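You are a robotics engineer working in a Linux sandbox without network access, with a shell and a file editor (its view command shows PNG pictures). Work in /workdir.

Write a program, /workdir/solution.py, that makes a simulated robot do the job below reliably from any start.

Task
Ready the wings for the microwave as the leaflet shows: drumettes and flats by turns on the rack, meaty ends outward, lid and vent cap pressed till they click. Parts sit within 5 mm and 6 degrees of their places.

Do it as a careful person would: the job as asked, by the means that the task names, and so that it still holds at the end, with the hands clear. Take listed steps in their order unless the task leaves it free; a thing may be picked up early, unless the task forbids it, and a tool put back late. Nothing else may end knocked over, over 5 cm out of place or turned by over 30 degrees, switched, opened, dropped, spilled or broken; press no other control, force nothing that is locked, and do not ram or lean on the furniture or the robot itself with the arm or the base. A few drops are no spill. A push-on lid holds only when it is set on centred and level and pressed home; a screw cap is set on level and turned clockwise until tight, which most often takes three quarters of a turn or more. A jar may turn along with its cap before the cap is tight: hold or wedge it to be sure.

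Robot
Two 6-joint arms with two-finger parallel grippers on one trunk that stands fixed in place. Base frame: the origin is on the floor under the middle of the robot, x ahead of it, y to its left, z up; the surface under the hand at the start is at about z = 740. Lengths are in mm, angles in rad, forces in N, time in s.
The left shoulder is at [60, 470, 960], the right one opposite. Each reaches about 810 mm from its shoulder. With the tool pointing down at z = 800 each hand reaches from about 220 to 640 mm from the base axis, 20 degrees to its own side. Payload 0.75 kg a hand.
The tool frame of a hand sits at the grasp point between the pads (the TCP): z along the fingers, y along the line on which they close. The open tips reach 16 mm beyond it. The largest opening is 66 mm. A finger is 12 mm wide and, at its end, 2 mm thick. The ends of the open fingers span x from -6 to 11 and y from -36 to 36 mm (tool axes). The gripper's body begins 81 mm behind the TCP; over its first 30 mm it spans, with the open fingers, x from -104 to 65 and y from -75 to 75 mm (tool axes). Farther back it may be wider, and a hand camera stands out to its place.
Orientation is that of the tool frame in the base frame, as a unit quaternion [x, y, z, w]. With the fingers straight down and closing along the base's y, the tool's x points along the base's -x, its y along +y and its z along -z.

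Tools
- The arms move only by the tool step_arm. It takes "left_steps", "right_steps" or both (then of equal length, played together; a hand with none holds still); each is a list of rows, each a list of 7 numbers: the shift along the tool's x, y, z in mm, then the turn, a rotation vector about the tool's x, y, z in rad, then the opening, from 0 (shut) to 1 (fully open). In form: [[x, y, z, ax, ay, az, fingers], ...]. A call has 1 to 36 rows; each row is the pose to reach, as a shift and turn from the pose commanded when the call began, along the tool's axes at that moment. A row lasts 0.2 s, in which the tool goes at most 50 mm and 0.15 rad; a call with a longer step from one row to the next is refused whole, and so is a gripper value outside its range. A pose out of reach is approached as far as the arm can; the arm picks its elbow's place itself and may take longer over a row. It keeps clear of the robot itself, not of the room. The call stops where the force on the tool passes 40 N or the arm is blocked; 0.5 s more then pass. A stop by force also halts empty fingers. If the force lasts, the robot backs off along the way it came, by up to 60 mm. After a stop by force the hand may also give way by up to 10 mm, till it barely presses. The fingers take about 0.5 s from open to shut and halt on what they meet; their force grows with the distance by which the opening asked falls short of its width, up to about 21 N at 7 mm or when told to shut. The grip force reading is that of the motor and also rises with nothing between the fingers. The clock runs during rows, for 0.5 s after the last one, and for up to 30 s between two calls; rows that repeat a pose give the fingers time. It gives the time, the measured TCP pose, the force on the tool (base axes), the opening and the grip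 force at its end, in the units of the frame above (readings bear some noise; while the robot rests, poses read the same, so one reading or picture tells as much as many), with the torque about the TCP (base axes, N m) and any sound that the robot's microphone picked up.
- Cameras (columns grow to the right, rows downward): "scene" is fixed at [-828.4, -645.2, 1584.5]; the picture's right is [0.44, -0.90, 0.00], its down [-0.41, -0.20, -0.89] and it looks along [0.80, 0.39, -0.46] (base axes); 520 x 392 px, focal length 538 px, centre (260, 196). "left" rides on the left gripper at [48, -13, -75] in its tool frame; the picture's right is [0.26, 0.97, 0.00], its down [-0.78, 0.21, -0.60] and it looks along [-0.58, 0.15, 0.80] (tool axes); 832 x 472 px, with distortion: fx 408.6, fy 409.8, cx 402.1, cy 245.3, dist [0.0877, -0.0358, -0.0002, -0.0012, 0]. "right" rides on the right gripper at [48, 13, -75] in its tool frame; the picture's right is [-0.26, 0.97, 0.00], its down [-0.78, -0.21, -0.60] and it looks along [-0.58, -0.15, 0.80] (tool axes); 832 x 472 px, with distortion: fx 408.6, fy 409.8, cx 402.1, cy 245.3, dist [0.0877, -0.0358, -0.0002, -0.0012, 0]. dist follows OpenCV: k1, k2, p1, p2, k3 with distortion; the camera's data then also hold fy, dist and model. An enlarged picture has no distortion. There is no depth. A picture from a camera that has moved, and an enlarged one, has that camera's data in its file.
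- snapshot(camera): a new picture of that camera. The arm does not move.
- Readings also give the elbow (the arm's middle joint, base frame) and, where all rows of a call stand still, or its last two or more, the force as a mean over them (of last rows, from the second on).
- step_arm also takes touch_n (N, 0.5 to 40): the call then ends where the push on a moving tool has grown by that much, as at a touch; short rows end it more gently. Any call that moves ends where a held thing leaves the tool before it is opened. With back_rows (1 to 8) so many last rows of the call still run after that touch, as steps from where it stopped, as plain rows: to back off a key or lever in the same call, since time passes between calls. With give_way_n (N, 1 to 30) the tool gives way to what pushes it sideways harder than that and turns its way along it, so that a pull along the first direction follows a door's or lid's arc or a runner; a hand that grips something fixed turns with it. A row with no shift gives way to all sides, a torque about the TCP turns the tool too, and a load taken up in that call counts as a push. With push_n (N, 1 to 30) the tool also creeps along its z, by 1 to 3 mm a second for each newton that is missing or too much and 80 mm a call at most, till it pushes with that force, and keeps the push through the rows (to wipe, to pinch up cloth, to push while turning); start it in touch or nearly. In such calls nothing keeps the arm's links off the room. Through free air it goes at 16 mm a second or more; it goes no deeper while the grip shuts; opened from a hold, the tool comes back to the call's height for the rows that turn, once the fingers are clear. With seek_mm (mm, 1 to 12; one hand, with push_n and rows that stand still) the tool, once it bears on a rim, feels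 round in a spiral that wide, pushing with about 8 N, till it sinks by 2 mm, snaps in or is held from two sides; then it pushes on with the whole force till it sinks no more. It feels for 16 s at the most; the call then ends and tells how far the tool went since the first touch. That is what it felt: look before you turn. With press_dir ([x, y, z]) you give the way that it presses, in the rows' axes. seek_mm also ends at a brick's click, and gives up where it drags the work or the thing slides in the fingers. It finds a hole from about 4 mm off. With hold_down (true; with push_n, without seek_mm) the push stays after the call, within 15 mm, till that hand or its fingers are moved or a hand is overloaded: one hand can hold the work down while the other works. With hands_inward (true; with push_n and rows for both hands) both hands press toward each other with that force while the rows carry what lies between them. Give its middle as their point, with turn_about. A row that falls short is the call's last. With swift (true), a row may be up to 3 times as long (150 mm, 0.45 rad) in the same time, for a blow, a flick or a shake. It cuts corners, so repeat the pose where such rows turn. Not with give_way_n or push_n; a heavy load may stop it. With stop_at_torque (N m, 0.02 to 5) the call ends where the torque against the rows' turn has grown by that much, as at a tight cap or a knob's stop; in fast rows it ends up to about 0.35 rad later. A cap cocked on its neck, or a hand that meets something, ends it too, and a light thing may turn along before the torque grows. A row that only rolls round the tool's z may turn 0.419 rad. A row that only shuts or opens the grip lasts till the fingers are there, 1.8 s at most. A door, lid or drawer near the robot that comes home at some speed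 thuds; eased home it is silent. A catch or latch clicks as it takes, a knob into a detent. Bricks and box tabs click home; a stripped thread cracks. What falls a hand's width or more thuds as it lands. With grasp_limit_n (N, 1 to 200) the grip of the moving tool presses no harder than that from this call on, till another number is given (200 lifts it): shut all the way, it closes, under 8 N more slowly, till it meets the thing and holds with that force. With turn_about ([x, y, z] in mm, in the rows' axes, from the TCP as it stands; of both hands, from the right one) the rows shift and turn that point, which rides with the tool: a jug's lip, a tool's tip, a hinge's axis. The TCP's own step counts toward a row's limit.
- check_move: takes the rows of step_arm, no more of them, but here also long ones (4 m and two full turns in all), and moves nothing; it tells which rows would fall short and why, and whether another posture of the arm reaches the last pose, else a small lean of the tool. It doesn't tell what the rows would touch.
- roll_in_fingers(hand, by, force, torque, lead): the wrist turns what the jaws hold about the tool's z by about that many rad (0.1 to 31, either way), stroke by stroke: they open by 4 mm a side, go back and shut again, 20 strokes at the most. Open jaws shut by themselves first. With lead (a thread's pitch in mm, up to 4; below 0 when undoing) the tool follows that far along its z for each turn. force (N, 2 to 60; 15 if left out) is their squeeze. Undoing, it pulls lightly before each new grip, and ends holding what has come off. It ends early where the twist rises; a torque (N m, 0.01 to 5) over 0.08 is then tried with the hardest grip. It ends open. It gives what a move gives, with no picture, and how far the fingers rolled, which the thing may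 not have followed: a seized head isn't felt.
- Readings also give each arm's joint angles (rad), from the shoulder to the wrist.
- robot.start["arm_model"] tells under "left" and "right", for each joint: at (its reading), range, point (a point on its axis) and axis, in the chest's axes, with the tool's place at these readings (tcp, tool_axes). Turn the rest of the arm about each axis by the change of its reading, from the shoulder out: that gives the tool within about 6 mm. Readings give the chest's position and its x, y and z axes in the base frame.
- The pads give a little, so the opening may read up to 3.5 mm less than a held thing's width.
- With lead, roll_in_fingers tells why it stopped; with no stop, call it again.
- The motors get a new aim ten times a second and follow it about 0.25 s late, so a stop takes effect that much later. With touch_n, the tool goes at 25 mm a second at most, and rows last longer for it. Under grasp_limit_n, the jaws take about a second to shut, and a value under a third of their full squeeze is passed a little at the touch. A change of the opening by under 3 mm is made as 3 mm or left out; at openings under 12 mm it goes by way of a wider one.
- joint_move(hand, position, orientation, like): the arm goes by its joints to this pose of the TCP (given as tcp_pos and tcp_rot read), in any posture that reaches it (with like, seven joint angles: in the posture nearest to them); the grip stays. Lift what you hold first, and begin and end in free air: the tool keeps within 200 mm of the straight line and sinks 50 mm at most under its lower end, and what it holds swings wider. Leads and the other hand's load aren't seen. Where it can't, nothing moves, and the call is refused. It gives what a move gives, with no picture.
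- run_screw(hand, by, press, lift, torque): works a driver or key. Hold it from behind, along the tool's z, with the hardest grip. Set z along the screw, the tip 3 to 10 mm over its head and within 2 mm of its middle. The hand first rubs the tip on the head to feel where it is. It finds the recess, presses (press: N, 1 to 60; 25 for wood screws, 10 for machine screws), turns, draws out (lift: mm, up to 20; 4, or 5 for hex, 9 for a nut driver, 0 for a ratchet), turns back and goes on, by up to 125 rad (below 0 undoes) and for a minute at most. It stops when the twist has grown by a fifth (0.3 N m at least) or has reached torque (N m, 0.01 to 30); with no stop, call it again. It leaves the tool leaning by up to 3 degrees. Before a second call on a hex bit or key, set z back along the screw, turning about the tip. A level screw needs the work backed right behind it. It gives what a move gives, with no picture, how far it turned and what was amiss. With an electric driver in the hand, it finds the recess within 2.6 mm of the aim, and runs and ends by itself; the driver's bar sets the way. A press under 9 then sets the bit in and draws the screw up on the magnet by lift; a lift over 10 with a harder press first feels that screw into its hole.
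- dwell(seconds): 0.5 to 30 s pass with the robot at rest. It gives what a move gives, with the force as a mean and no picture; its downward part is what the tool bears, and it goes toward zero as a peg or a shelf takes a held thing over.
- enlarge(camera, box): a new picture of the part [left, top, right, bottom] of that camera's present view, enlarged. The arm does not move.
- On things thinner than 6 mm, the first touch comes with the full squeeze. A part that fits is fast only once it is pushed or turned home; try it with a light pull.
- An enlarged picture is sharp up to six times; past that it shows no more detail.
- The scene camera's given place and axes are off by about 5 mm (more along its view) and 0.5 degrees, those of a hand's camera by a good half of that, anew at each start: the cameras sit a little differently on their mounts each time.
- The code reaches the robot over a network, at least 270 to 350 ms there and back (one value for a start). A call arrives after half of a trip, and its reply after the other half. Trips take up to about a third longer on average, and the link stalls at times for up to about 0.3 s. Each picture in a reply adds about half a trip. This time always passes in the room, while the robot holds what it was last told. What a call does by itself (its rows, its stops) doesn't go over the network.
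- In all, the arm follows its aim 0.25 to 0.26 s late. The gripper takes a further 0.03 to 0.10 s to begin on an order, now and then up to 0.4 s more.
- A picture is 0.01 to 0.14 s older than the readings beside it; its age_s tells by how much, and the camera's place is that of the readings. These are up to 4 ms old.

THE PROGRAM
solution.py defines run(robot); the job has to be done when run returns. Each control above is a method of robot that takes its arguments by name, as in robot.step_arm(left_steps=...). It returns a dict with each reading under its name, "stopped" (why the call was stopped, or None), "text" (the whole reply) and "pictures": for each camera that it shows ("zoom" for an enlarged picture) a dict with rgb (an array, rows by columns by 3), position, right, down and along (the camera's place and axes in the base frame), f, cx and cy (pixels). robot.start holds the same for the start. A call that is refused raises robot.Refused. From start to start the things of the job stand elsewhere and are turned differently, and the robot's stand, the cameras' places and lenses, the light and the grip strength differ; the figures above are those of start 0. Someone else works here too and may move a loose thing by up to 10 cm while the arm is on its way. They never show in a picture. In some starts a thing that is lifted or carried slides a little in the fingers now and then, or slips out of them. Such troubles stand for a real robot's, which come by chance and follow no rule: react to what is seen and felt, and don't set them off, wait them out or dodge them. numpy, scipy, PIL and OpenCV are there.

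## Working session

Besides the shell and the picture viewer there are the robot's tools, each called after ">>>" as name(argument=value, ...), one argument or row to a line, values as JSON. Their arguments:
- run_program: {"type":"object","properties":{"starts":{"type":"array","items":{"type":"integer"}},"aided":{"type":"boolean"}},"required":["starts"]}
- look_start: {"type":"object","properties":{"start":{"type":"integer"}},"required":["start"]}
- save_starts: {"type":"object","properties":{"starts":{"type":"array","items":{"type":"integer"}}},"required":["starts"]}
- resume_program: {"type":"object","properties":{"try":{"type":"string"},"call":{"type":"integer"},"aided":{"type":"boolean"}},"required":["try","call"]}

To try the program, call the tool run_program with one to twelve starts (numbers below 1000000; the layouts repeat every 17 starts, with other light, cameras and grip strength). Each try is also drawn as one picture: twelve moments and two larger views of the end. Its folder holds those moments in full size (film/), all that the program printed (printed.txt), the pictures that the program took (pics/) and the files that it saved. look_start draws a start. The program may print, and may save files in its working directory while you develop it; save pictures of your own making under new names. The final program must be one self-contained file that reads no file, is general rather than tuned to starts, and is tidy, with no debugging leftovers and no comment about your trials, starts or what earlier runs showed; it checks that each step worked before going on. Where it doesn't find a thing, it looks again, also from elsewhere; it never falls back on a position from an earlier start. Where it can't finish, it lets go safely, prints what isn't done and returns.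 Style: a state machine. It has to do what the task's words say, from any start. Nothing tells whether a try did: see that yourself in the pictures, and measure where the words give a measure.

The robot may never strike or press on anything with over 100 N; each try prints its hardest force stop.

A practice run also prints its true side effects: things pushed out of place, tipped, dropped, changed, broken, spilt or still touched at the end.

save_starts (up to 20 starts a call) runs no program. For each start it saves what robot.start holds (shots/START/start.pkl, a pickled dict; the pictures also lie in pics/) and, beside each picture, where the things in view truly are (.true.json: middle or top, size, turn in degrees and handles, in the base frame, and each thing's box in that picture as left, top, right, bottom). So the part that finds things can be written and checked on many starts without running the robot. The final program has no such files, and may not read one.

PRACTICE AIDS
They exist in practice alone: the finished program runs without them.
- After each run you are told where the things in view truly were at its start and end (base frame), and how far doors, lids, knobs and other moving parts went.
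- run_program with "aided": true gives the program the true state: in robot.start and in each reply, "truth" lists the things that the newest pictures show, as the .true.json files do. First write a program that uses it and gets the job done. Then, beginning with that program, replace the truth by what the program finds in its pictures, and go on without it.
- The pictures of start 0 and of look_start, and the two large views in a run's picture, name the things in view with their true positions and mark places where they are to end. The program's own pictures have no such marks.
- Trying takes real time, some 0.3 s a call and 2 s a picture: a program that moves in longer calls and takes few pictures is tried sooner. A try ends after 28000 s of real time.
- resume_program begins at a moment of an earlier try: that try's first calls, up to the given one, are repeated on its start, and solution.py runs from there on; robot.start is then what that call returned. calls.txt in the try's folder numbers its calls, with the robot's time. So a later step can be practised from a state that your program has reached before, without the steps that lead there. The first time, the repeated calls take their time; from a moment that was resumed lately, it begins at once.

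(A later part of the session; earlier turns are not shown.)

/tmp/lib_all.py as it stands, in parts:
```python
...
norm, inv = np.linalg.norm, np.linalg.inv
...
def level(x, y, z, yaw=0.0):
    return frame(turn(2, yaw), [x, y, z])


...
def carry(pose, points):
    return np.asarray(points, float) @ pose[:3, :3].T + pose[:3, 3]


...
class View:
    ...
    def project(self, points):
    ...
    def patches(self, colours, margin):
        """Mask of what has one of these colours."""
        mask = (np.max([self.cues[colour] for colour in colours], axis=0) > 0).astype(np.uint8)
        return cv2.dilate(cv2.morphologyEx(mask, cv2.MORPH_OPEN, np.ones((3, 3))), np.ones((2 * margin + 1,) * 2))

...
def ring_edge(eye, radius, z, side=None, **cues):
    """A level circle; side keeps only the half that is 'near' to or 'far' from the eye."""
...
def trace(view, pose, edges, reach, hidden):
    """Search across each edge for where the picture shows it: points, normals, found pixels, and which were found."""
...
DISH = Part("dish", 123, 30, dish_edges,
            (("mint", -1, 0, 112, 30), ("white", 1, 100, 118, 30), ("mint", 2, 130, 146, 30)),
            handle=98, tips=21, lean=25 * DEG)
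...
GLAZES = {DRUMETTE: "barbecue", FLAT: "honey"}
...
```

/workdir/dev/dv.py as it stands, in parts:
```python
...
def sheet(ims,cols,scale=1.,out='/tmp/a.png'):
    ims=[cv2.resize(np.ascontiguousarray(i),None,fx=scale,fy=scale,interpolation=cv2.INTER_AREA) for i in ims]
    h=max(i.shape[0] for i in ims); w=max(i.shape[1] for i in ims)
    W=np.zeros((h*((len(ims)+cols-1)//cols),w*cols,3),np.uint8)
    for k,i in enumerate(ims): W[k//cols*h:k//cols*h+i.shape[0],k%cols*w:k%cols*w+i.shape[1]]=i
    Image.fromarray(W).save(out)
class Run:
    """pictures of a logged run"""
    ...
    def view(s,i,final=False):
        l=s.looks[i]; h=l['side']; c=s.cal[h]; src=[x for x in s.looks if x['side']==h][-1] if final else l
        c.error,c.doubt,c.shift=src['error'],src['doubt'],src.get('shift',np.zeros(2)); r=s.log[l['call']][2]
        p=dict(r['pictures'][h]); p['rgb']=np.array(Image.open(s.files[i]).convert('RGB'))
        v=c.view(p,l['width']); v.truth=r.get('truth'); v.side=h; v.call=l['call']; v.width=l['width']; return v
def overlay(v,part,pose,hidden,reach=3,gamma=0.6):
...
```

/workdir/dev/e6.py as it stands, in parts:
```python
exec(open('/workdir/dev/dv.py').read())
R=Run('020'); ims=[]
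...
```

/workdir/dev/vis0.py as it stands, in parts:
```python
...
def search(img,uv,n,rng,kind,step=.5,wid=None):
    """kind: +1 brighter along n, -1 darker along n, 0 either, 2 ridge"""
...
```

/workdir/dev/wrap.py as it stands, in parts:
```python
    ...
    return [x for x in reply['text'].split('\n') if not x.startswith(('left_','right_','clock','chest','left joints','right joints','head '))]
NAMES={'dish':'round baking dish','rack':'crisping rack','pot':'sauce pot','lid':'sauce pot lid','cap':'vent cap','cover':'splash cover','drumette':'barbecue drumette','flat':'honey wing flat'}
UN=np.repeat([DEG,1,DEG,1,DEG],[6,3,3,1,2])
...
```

```bash
cd /workdir; cat > dev/e8.py <<'E'
exec(open('/workdir/dev/dv.py').read())
R=Run('021_start14'); ims=[]
for i in (91,84):
    ims.append(R.view(i).rgb)
for i in (75,76,89,82):
    v=R.view(i); hid=v.hidden|v.patches(GLAZES.values(),6); ims.append(overlay(v,DISH,level(417.3,-60.5,740),hid,reach=6))
sheet(ims,2,.9)
E
python3 dev/e8.py; for s in 1 8 12; do echo == $s; grep -n "SETBACK\|lowered\|!!\|dragged\|None" runs/021_start$s/trace.txt | cut -c1-160; done
```

```text
== 1
20:64 L18   sight right lid None 0.00/0 0.00/0
23:64 L18   sight right cap None 0.00/0 0.00/0
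25:67 L19   sight right cap None 0.00/0 0.11/3
32:94 L25 dragged right [-140.   40.]
49:154 L39  lowered True [ 0.59  0.97 -0.3   0.34  0.24  5.9 ] q [-1.13  1.15  0.84  0.34  0.89 -0.9 ] F [-5.9, 11.9, 1.3]
63:188 L46  lowered True [ 0.54 -0.21  0.88 -0.   -0.17  0.68] q [0.93 0.93 1.15 0.01 1.04 0.41] F [0.1, 2.2, 1.9]
77:216 L53  lowered True [ 0.52 -0.33  2.16 -0.12  2.51 -2.44] q [0.93 0.9  1.14 0.01 1.1  0.56] F [2.0, 3.3, 3.0]
78:218 L53   !! heard: snap
111:283 L68  lowered True [-0.56  0.23  0.1  -0.3   0.05  0.01] q [-1.08  1.17  0.76 -0.06  1.38 -0.38] F [1.0, -4.9, 3.6]
127:317 L74  lowered True [ 0.17  0.32  0.28 -0.02  0.07 -0.03] q [ 0.8   0.81  1.47  0.01  0.86 -0.89] F [-0.1, 1.0, 2.1]
149:356 L81  lowered True [-0.68 -0.28  0.69  0.59  0.13  0.3 ] q [-1.08  1.2   0.71 -0.06  1.43 -0.39] F [-7.5, 13.2, 2.0]
166:390 L87  lowered True [ 0.21  0.25  0.62 -0.36  0.28 -0.07] q [0.81 1.23 0.63 0.02 1.29 0.66] F [2.9, 2.7, -0.1]
190:430 L95  lowered True [-0.18  0.06 -0.45  0.09  0.07 -0.19] q [-1.19  1.34  0.39  0.03  1.48  1.83] F [-6.1, 16.1, 0.9]
218:469 L103  lowered True [ 0.54 -0.52  0.46  0.24  0.05  0.53] q [-1.01  1.19  0.72  0.08  1.41  0.45] F [-2.9, 4.7, 2.7]
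249:509 L111  lowered True [-0.38  0.64  0.05  0.47  0.22 -0.07] q [-1.08  1.16  0.77 -0.02  1.31 -0.4 ] F [-5.4, 9.7, 1.4]
269:544 L117  lowered True [-0.44 -0.26  0.72 -0.9   0.99  0.12] q [0.77 0.99 1.11 0.02 1.06 1.41] F [7.6, 6.5, -5.1]
292:579 L124  lowered True [-0.26  0.66  0.56  0.29  0.17 -0.46] q [-1.08  1.15  0.79 -0.02  1.29 -0.38] F [-3.3, 8.4, 2.4]
313:610 L130  lowered True [-0.29  0.13  1.72  3.52 -0.86  0.72] q [ 0.98  0.87  1.36 -0.07  1.08  0.14] F [2.0, 5.0, -1.5]
336:647 L137  lowered True [ 0.68 -0.    0.44  0.27 -0.12  0.05] q [-0.84  1.27  0.57 -0.25  1.29 -1.66] F [3.1, -2.6, 0.4]
359:689 L144  lowered False [-0.18  2.44  8.41  2.94 -0.12  0.6 ] q [-1.06  1.31  0.46 -0.07  1.61 -0.36] F [-0.7, 0.2, -3.3]
363:701 L146  lowered True [ 1.15 -1.36  1.08 -0.95 -0.31  0.23] q [-1.05  1.26  0.59 -0.1   1.48 -0.32] F [-9.0, 13.9, 1.5]
388:740 L153  lowered True [ 1.16  1.21 -0.24  0.03 -0.2  -0.73] q [0.93 0.85 1.09 0.01 1.2  1.01] F [0.4, 1.6, 3.9]
402:778 L160  lowered True [   0.86    0.34    1.89    0.59    0.33 -158.53] q [ 0.94  0.72  1.3  -0.01  0.93  0.04] F [2.3, 0.4, 2.8]
403:779 L160   !! heard: snap
== 8
23:62 L18   sight right cap None 0.00/0 0.03/1
30:89 L24 dragged right [-140.   95.]
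47:147 L38  lowered True [-1.78 -1.37  0.24 -0.68  0.   -4.83] q [-1.03  1.16  1.    0.97  0.55 -1.39] F [1.3, -3.7, 2.5]
61:182 L45  lowered True [ 0.32 -0.72  0.36 -0.07 -0.    0.31] q [ 0.85  1.14  0.77 -0.1   1.05  0.09] F [0.2, 0.6, 2.0]
75:212 L52  lowered True [ 0.98  0.47  1.61  1.26  0.98 -0.7 ] q [ 0.88  1.16  0.65 -0.17  1.2   0.62] F [-2.4, -1.6, 6.8]
76:213 L52   !! heard: snap
85:245 L58 dragged right [-10. -25.]
110:299 L71  lowered True [ 0.35 -0.65  0.73 -0.11 -0.04  0.07] q [-0.94  1.19  0.71  0.02  1.24 -0.1 ] F [1.7, -0.5, 3.2]
126:328 L77  lowered True [ 0.57  0.31  0.11  0.09 -0.31  0.01] q [ 0.8   1.14  0.85 -0.25  1.35 -0.62] F [1.4, 2.4, 5.4]
147:366 L84  lowered True [ 0.35 -0.16  0.45 -0.19 -0.03 -0.21] q [-0.94  1.2   0.7   0.03  1.25 -0.04] F [-3.0, 2.2, 3.2]
164:395 L90  lowered True [-0.01  0.72  0.45  0.06  0.18 -0.31] q [ 0.81  1.31  0.54 -0.38  1.11 -2.1 ] F [0.1, 0.3, 3.3]
186:429 L97  lowered True [0.04 0.66 0.53 0.42 0.18 0.33] q [-1.12  1.24  0.64  0.28  1.16  2.01] F [-5.7, 14.7, 2.5]
208:466 L104  lowered True [0.02 0.28 1.11 0.17 0.05 0.21] q [-0.79  1.22  0.66 -0.11  1.16 -2.24] F [-1.5, 2.0, 1.7]
239:507 L112  lowered True [ 0.65  0.18  1.39  0.6   0.37 -0.14] q [-0.94  1.17  0.75  0.04  1.15 -0.05] F [-8.1, 11.8, 2.0]
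259:543 L118  lowered True [-0.28 -0.71  0.72  0.01 -0.33  0.16] q [ 0.8   1.21  0.7  -0.35  1.27 -1.38] F [-7.1, -6.7, 0.7]
272:559 L121 SETBACK the flat is no longer where it was
274:565 L122   sight right rack None 0.39/125 0.48/150
301:597 L130  lowered True [-0.44  0.51  0.05 -0.03 -0.08 -0.14] q [-0.94  1.15  0.79  0.03  1.1  -0.05] F [0.8, -1.2, 2.4]
322:628 L136  lowered True [ 0.55  1.76  1.93  2.35 -1.81  0.69] q [ 0.87  1.26  0.64 -0.1   1.59  0.24] F [-7.6, -9.0, 2.5]
356:658 L142   sight right dish None 0.51/35
357:658 L142   sight right rack None 0.49/58
360:660 L143   sight right dish None 0.46/29
361:660 L143   sight right rack None 0.46/38
364:665 L144  lowered True [ 0.35  0.06  0.33 -0.59  0.31 -0.09] q [ 0.97  1.07  0.98 -0.08  1.11  1.08] F [3.9, 5.2, 0.4]
390:694 L149   !! stopped in row 10 (left hand): the held thing left the tool; the commanded pose is now the measured one
391:694 L149 SETBACK the left arm stopped: stopped in row 10 (left hand): the held thing left the tool; the commanded pose is now the measured one
413:730 L156  lowered True [ 0.1   0.03  1.02  0.48  0.31 -0.5 ] q [-0.93  1.17  0.77  0.03  1.13 -0.01] F [-2.8, 2.4, 1.0]
435:765 L162  lowered True [-0.57 -0.26  0.04 -0.68  0.75  0.32] q [ 0.84  1.32  0.5  -0.15  1.01  0.2 ] F [1.2, 2.4, -0.8]
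458:799 L169  lowered True [ 0.43 -0.06  0.03  0.17  0.06 -0.49] q [-0.93  1.29  0.53  0.04  1.35 -0.  ] F [-1.9, 3.3, 3.9]
483:834 L176  lowered True [-0.11  0.44  1.05 -0.22  0.27 -3.39] q [ 0.87  1.07  0.7  -0.19  1.29  0.89] F [1.7, 0.4, 1.3]
497:865 L183  lowered True [ 0.99 -0.16  2.05  0.09  0.38 38.44] q [ 0.84  1.05  0.69 -0.08  1.31  0.05] F [-0.7, 0.1, 2.1]
498:866 L183   !! heard: snap
== 12
20:65 L18   sight right lid None 0.00/0 0.00/0
21:65 L18   sight right cover None 0.33/82 0.24/56 0.12/30
22:65 L18   sight right pot None 0.10/14
23:65 L18   sight right cap None 0.00/0 0.00/0
25:68 L19   sight right cover None 0.15/43 0.16/36
34:95 L25 dragged right [-105.  130.]
39:120 L30 dragged right [-20.  10.]
56:178 L44  lowered True [  0.85   0.55   0.05   0.1    0.16 -37.8 ] q [-0.95  1.29  0.68 -0.17  0.55  0.16] F [-6.5, 7.9, 3.5]
70:215 L51  lowered True [ 2.42  0.72  1.9   0.22 -0.12  0.32] q [0.74 0.97 1.07 0.07 1.06 0.06] F [1.1, 1.8, 2.6]
84:248 L58  lowered True [ 0.14  0.35  1.4   0.19 -0.09 -3.13] q [0.74 0.93 1.07 0.06 1.11 0.64] F [-0.7, 0.4, 5.1]
85:249 L58   !! heard: snap
94:281 L64 dragged right [-35.   0.]
115:338 L77  lowered True [-0.44 -0.32  0.92 -0.21  0.32 -0.23] q [ 0.74  0.97  1.18 -0.35  0.97  1.59] F [-4.6, -3.5, 2.6]
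137:376 L84  lowered True [-0.36  0.63  0.35  0.51  0.44 -0.82] q [-0.91  1.2   0.69 -0.15  1.14  0.56] F [-9.1, 12.7, 2.4]
164:415 L92  lowered True [-0.56  0.01  0.72  0.08  0.09  0.07] q [ 0.75  0.72  1.65  0.08  0.77 -0.24] F [0.1, -1.3, 2.4]
191:451 L100  lowered True [ 0.58 -0.12  0.34 -0.33  0.61  0.2 ] q [ 0.75  0.72  1.66  0.07  0.76 -0.23] F [-5.7, -4.3, 2.2]
213:483 L107  lowered True [-0.18  0.1   0.81 -0.12 -0.14 -0.13] q [-0.91  1.19  0.71 -0.13  1.12  0.55] F [2.7, -2.5, 2.4]
231:516 L113  lowered True [ 0.14  0.52  1.15 -0.48  0.42 -0.48] q [ 0.8   1.19  0.7   0.06  1.14 -0.14] F [-10.9, -11.1, 1.2]
259:556 L121  lowered True [ 0.83 -1.2   2.24  0.67  0.5   0.43] q [-1.08  1.17  0.74  0.03  1.09 -0.47] F [3.5, -4.5, 0.2]
292:596 L130  lowered True [-0.31 -0.51  1.37 -0.89 -0.58 -0.21] q [-0.93  1.13  0.85 -0.14  0.9   0.57] F [-9.4, 11.7, 2.9]
312:630 L136  lowered True [ 0.35  0.57  1.07 -0.37  0.39 -0.57] q [0.64 0.82 1.43 0.06 0.88 2.05] F [-6.5, -4.7, 1.4]
335:666 L143  lowered True [-0.11  0.44 -0.34  0.66  0.16 -0.16] q [-0.91  1.19  0.71 -0.2   1.05  0.6 ] F [-8.3, 10.2, 1.1]
356:700 L149  lowered True [ 0.37 -0.37 -0.05 -0.54  0.61 -0.12] q [0.7  1.16 0.77 0.05 1.2  0.53] F [-11.3, -8.3, 2.7]
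381:741 L157  lowered True [-1.11 -0.23  0.17 -0.48 -0.86 -0.99] q [-0.92  1.13  0.85 -0.17  0.91  0.62] F [-5.5, 6.2, 0.7]
403:771 L163  lowered True [-0.43 -0.34 -0.22  0.05  0.09  0.24] q [0.82 0.78 1.55 0.25 0.75 0.58] F [-3.9, -4.7, 4.6]
427:805 L170  lowered True [-0.02 -0.1   1.41 -0.74 -0.4  -0.51] q [-0.97  1.18  0.74 -0.01  1.    0.48] F [-0.1, -0.9, 0.2]
430:814 L171   sight right rack None 0.34/69 0.35/72
453:843 L178  lowered True [ 0.25  0.86  0.85  0.01  0.35 -0.18] q [0.78 0.82 1.15 0.06 1.15 0.95] F [1.0, 2.7, 0.4]
467:872 L185  lowered True [ 0.51  0.54  1.58  0.14 -0.13 -0.49] q [0.78 0.79 1.15 0.05 1.17 1.01] F [-0.8, 0.6, 2.8]
468:873 L185   !! heard: snap
```

View /tmp/a.png

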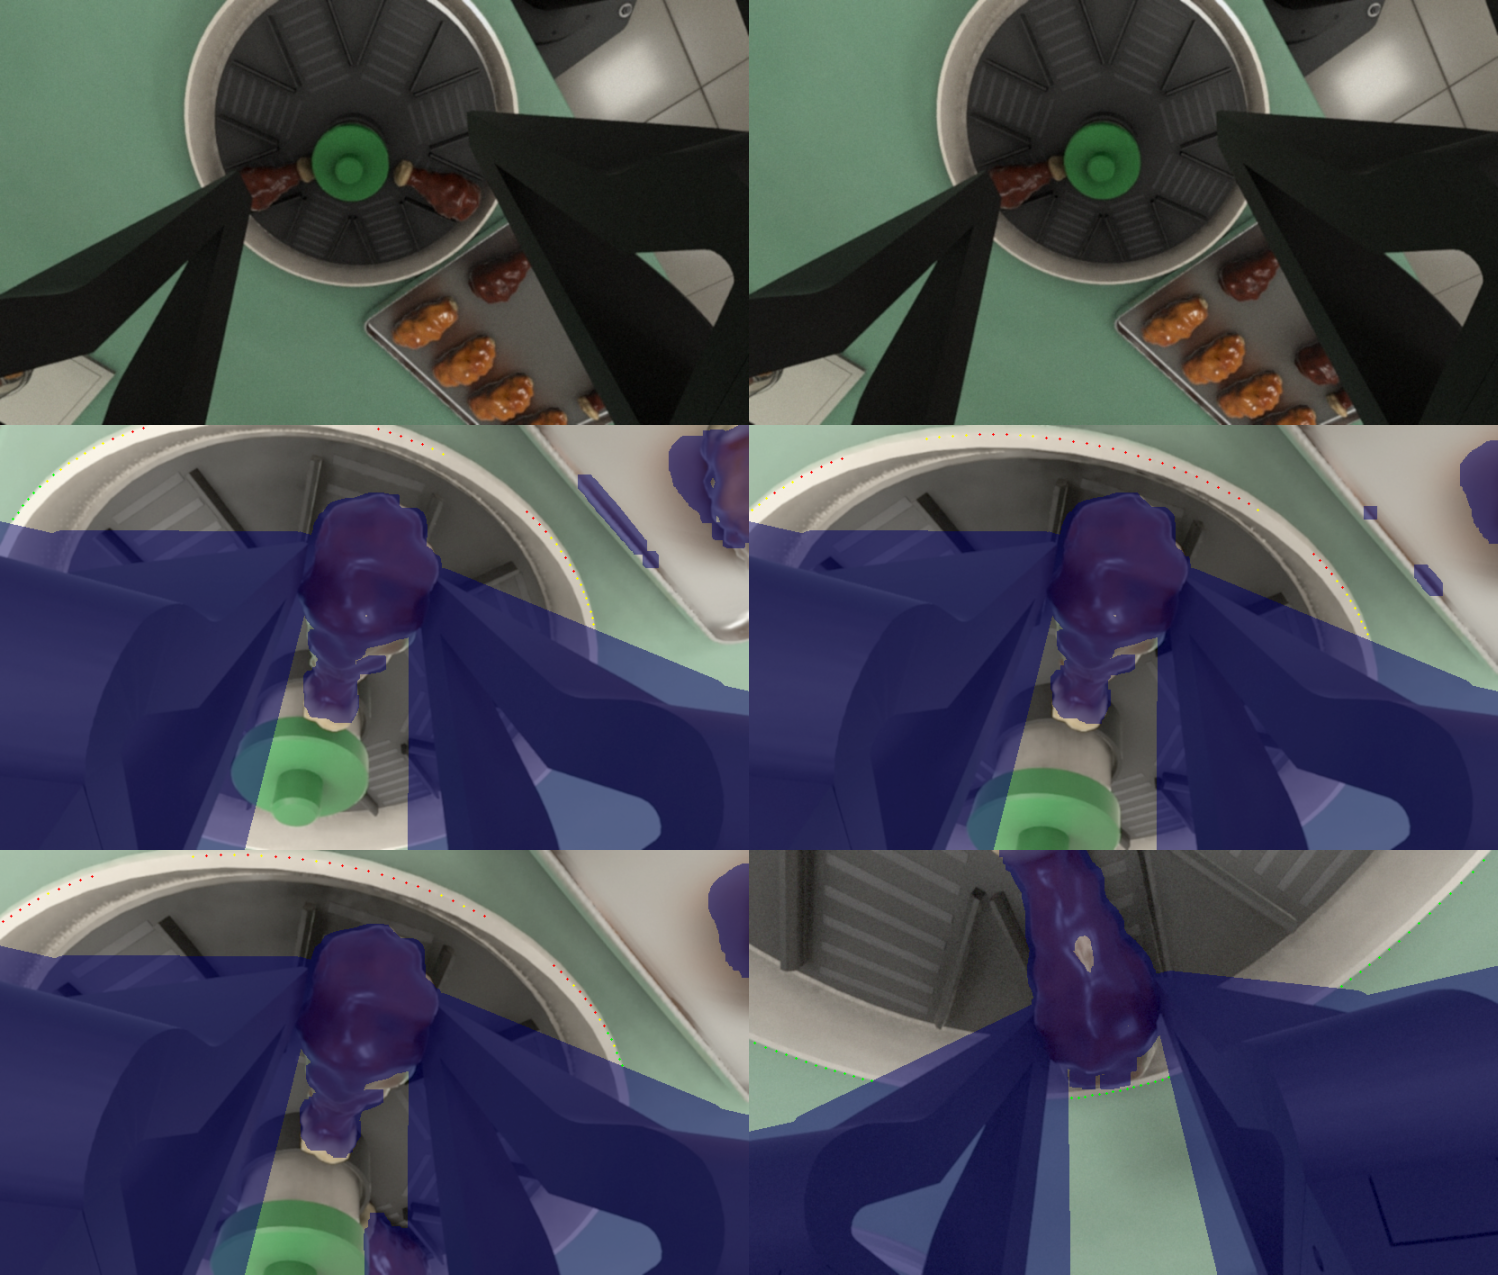

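```bash
cd /workdir; cat > dev/e9.py <<'E'
exec(open('/workdir/dev/dv.py').read())
import re
rows=[]
for run in ('020','021_start1','021_start8','021_start12','021_start14'):
    R=Run(run); T=open(R.dir+'/trace.txt').read().split('\n'); 
    k=[i for i,l in enumerate(T) if 'STATE drum' in l][0]
    ref=[np.array(re.search(r'err \[(.*?)\]',l).group(1).split(),float) for l in T[k:] if re.search(r'sight \w+ rack \[',l)]
    off=np.median(ref,axis=0); print(run,off)
    for l in T[k:]:
        m=re.match(r'\d+ L(\d+)\s+sight (\w+) dish',l)
        if not m: continue
        v=R.view(int(m.group(1))); t=[t for t in v.truth if t['name']=='round baking dish']
        if not t: continue
        p=level(*(np.array(t[0]['centre'][:2])+off[:2]),740); eye=carry(inv(p),v.eye)
        hid=v.hidden|v.patches(GLAZES.values(),6)
        e=ring_edge(eye,123,30,None,green=1,greenness=0.5)
        local,normal,found,good=trace(v,p,[e],14,hid)
        if not len(local): continue
        out=local*[1,1,0]/123; px=v.project(carry(p,local)); dr=((v.project(carry(p,local+.1*out))-px)*normal).sum(1)*10
        miss=((found-px)*normal).sum(1)/dr; ray=local-eye; ang=np.degrees(np.arctan2((ray*out).sum(1),-ray[:,2]))
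        rows+=[(a,b,norm(eye-[0,0,30]),len(ref),m.group(2)=='left') for a,b in zip(ang[good],miss[good])]
o=np.array(rows)
for near in (1,0):
  for a in range(-40,70,8):
    line=''
    for rr in np.unique(o[:,3]):
        m=o[(o[:,0]>=a)&(o[:,0]<a+8)&((o[:,2]<230)==near)&(o[:,3]==rr)]
        line+='  %5.1f(%4d)'%(np.median(m[:,1]),len(m)) if len(m)>5 else '       -     '
    print('close' if near else 'far  ',a,line)
E
python3 dev/e9.py
```

```text
020 [ 4.55 -6.7   0.  ]
021_start1 [ 1.25 -1.75  0.  ]
021_start8 [-7.35  9.1   0.  ]
021_start12 [ 2.2 -9.   0. ]
021_start14 [0.9 2.  0. ]
close -40        -            -            -            -     
close -32        -            -            -            -     
close -24        -            -            -            -     
close -16     2.2(  25)       -        -0.1(  64)    1.3(  82)
close -8     2.1(  70)    0.3(  21)    0.6( 147)    1.1( 250)
close 0     1.0(  66)    0.7( 261)    0.4( 163)    0.2( 374)
close 8     0.7(  43)    0.1( 221)    0.1( 155)    0.1( 647)
close 16     0.6(  10)    0.0( 213)    0.5( 160)   -0.1( 662)
close 24     0.9(  19)    0.4( 115)    2.1( 103)   -0.1( 440)
close 32     0.8(  92)   -0.0( 144)    0.3(  90)   -0.1( 206)
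close 40    -0.3( 135)   -0.5( 174)   -0.0( 150)   -0.4(  87)
close 48    -0.7(  33)    0.2(  16)   -0.1(  88)    0.0(  59)
close 56        -            -         0.3(  15)    0.6(  42)
close 64        -            -        -2.2( 248)   -0.4( 153)
far   -40        -            -            -            -     
far   -32        -            -            -            -     
far   -24        -            -            -            -     
far   -16        -            -            -            -     
far   -8        -            -            -            -     
far   0        -         1.1(  41)       -        -0.1(  16)
far   8    -0.3(  50)    0.5( 259)   -0.3( 183)    0.0( 638)
far   16    -0.3(  64)    0.5( 164)    0.2( 376)    0.2( 713)
far   24     0.3( 102)    0.5(  76)    0.1( 996)    0.3( 439)
far   32     0.6( 127)   -0.4( 161)    0.0( 238)   -0.0(1195)
far   40        -        -0.3( 526)       -        -0.1( 823)
far   48        -            -            -            -     
far   56        -            -            -            -     
far   64        -            -            -            -     
```

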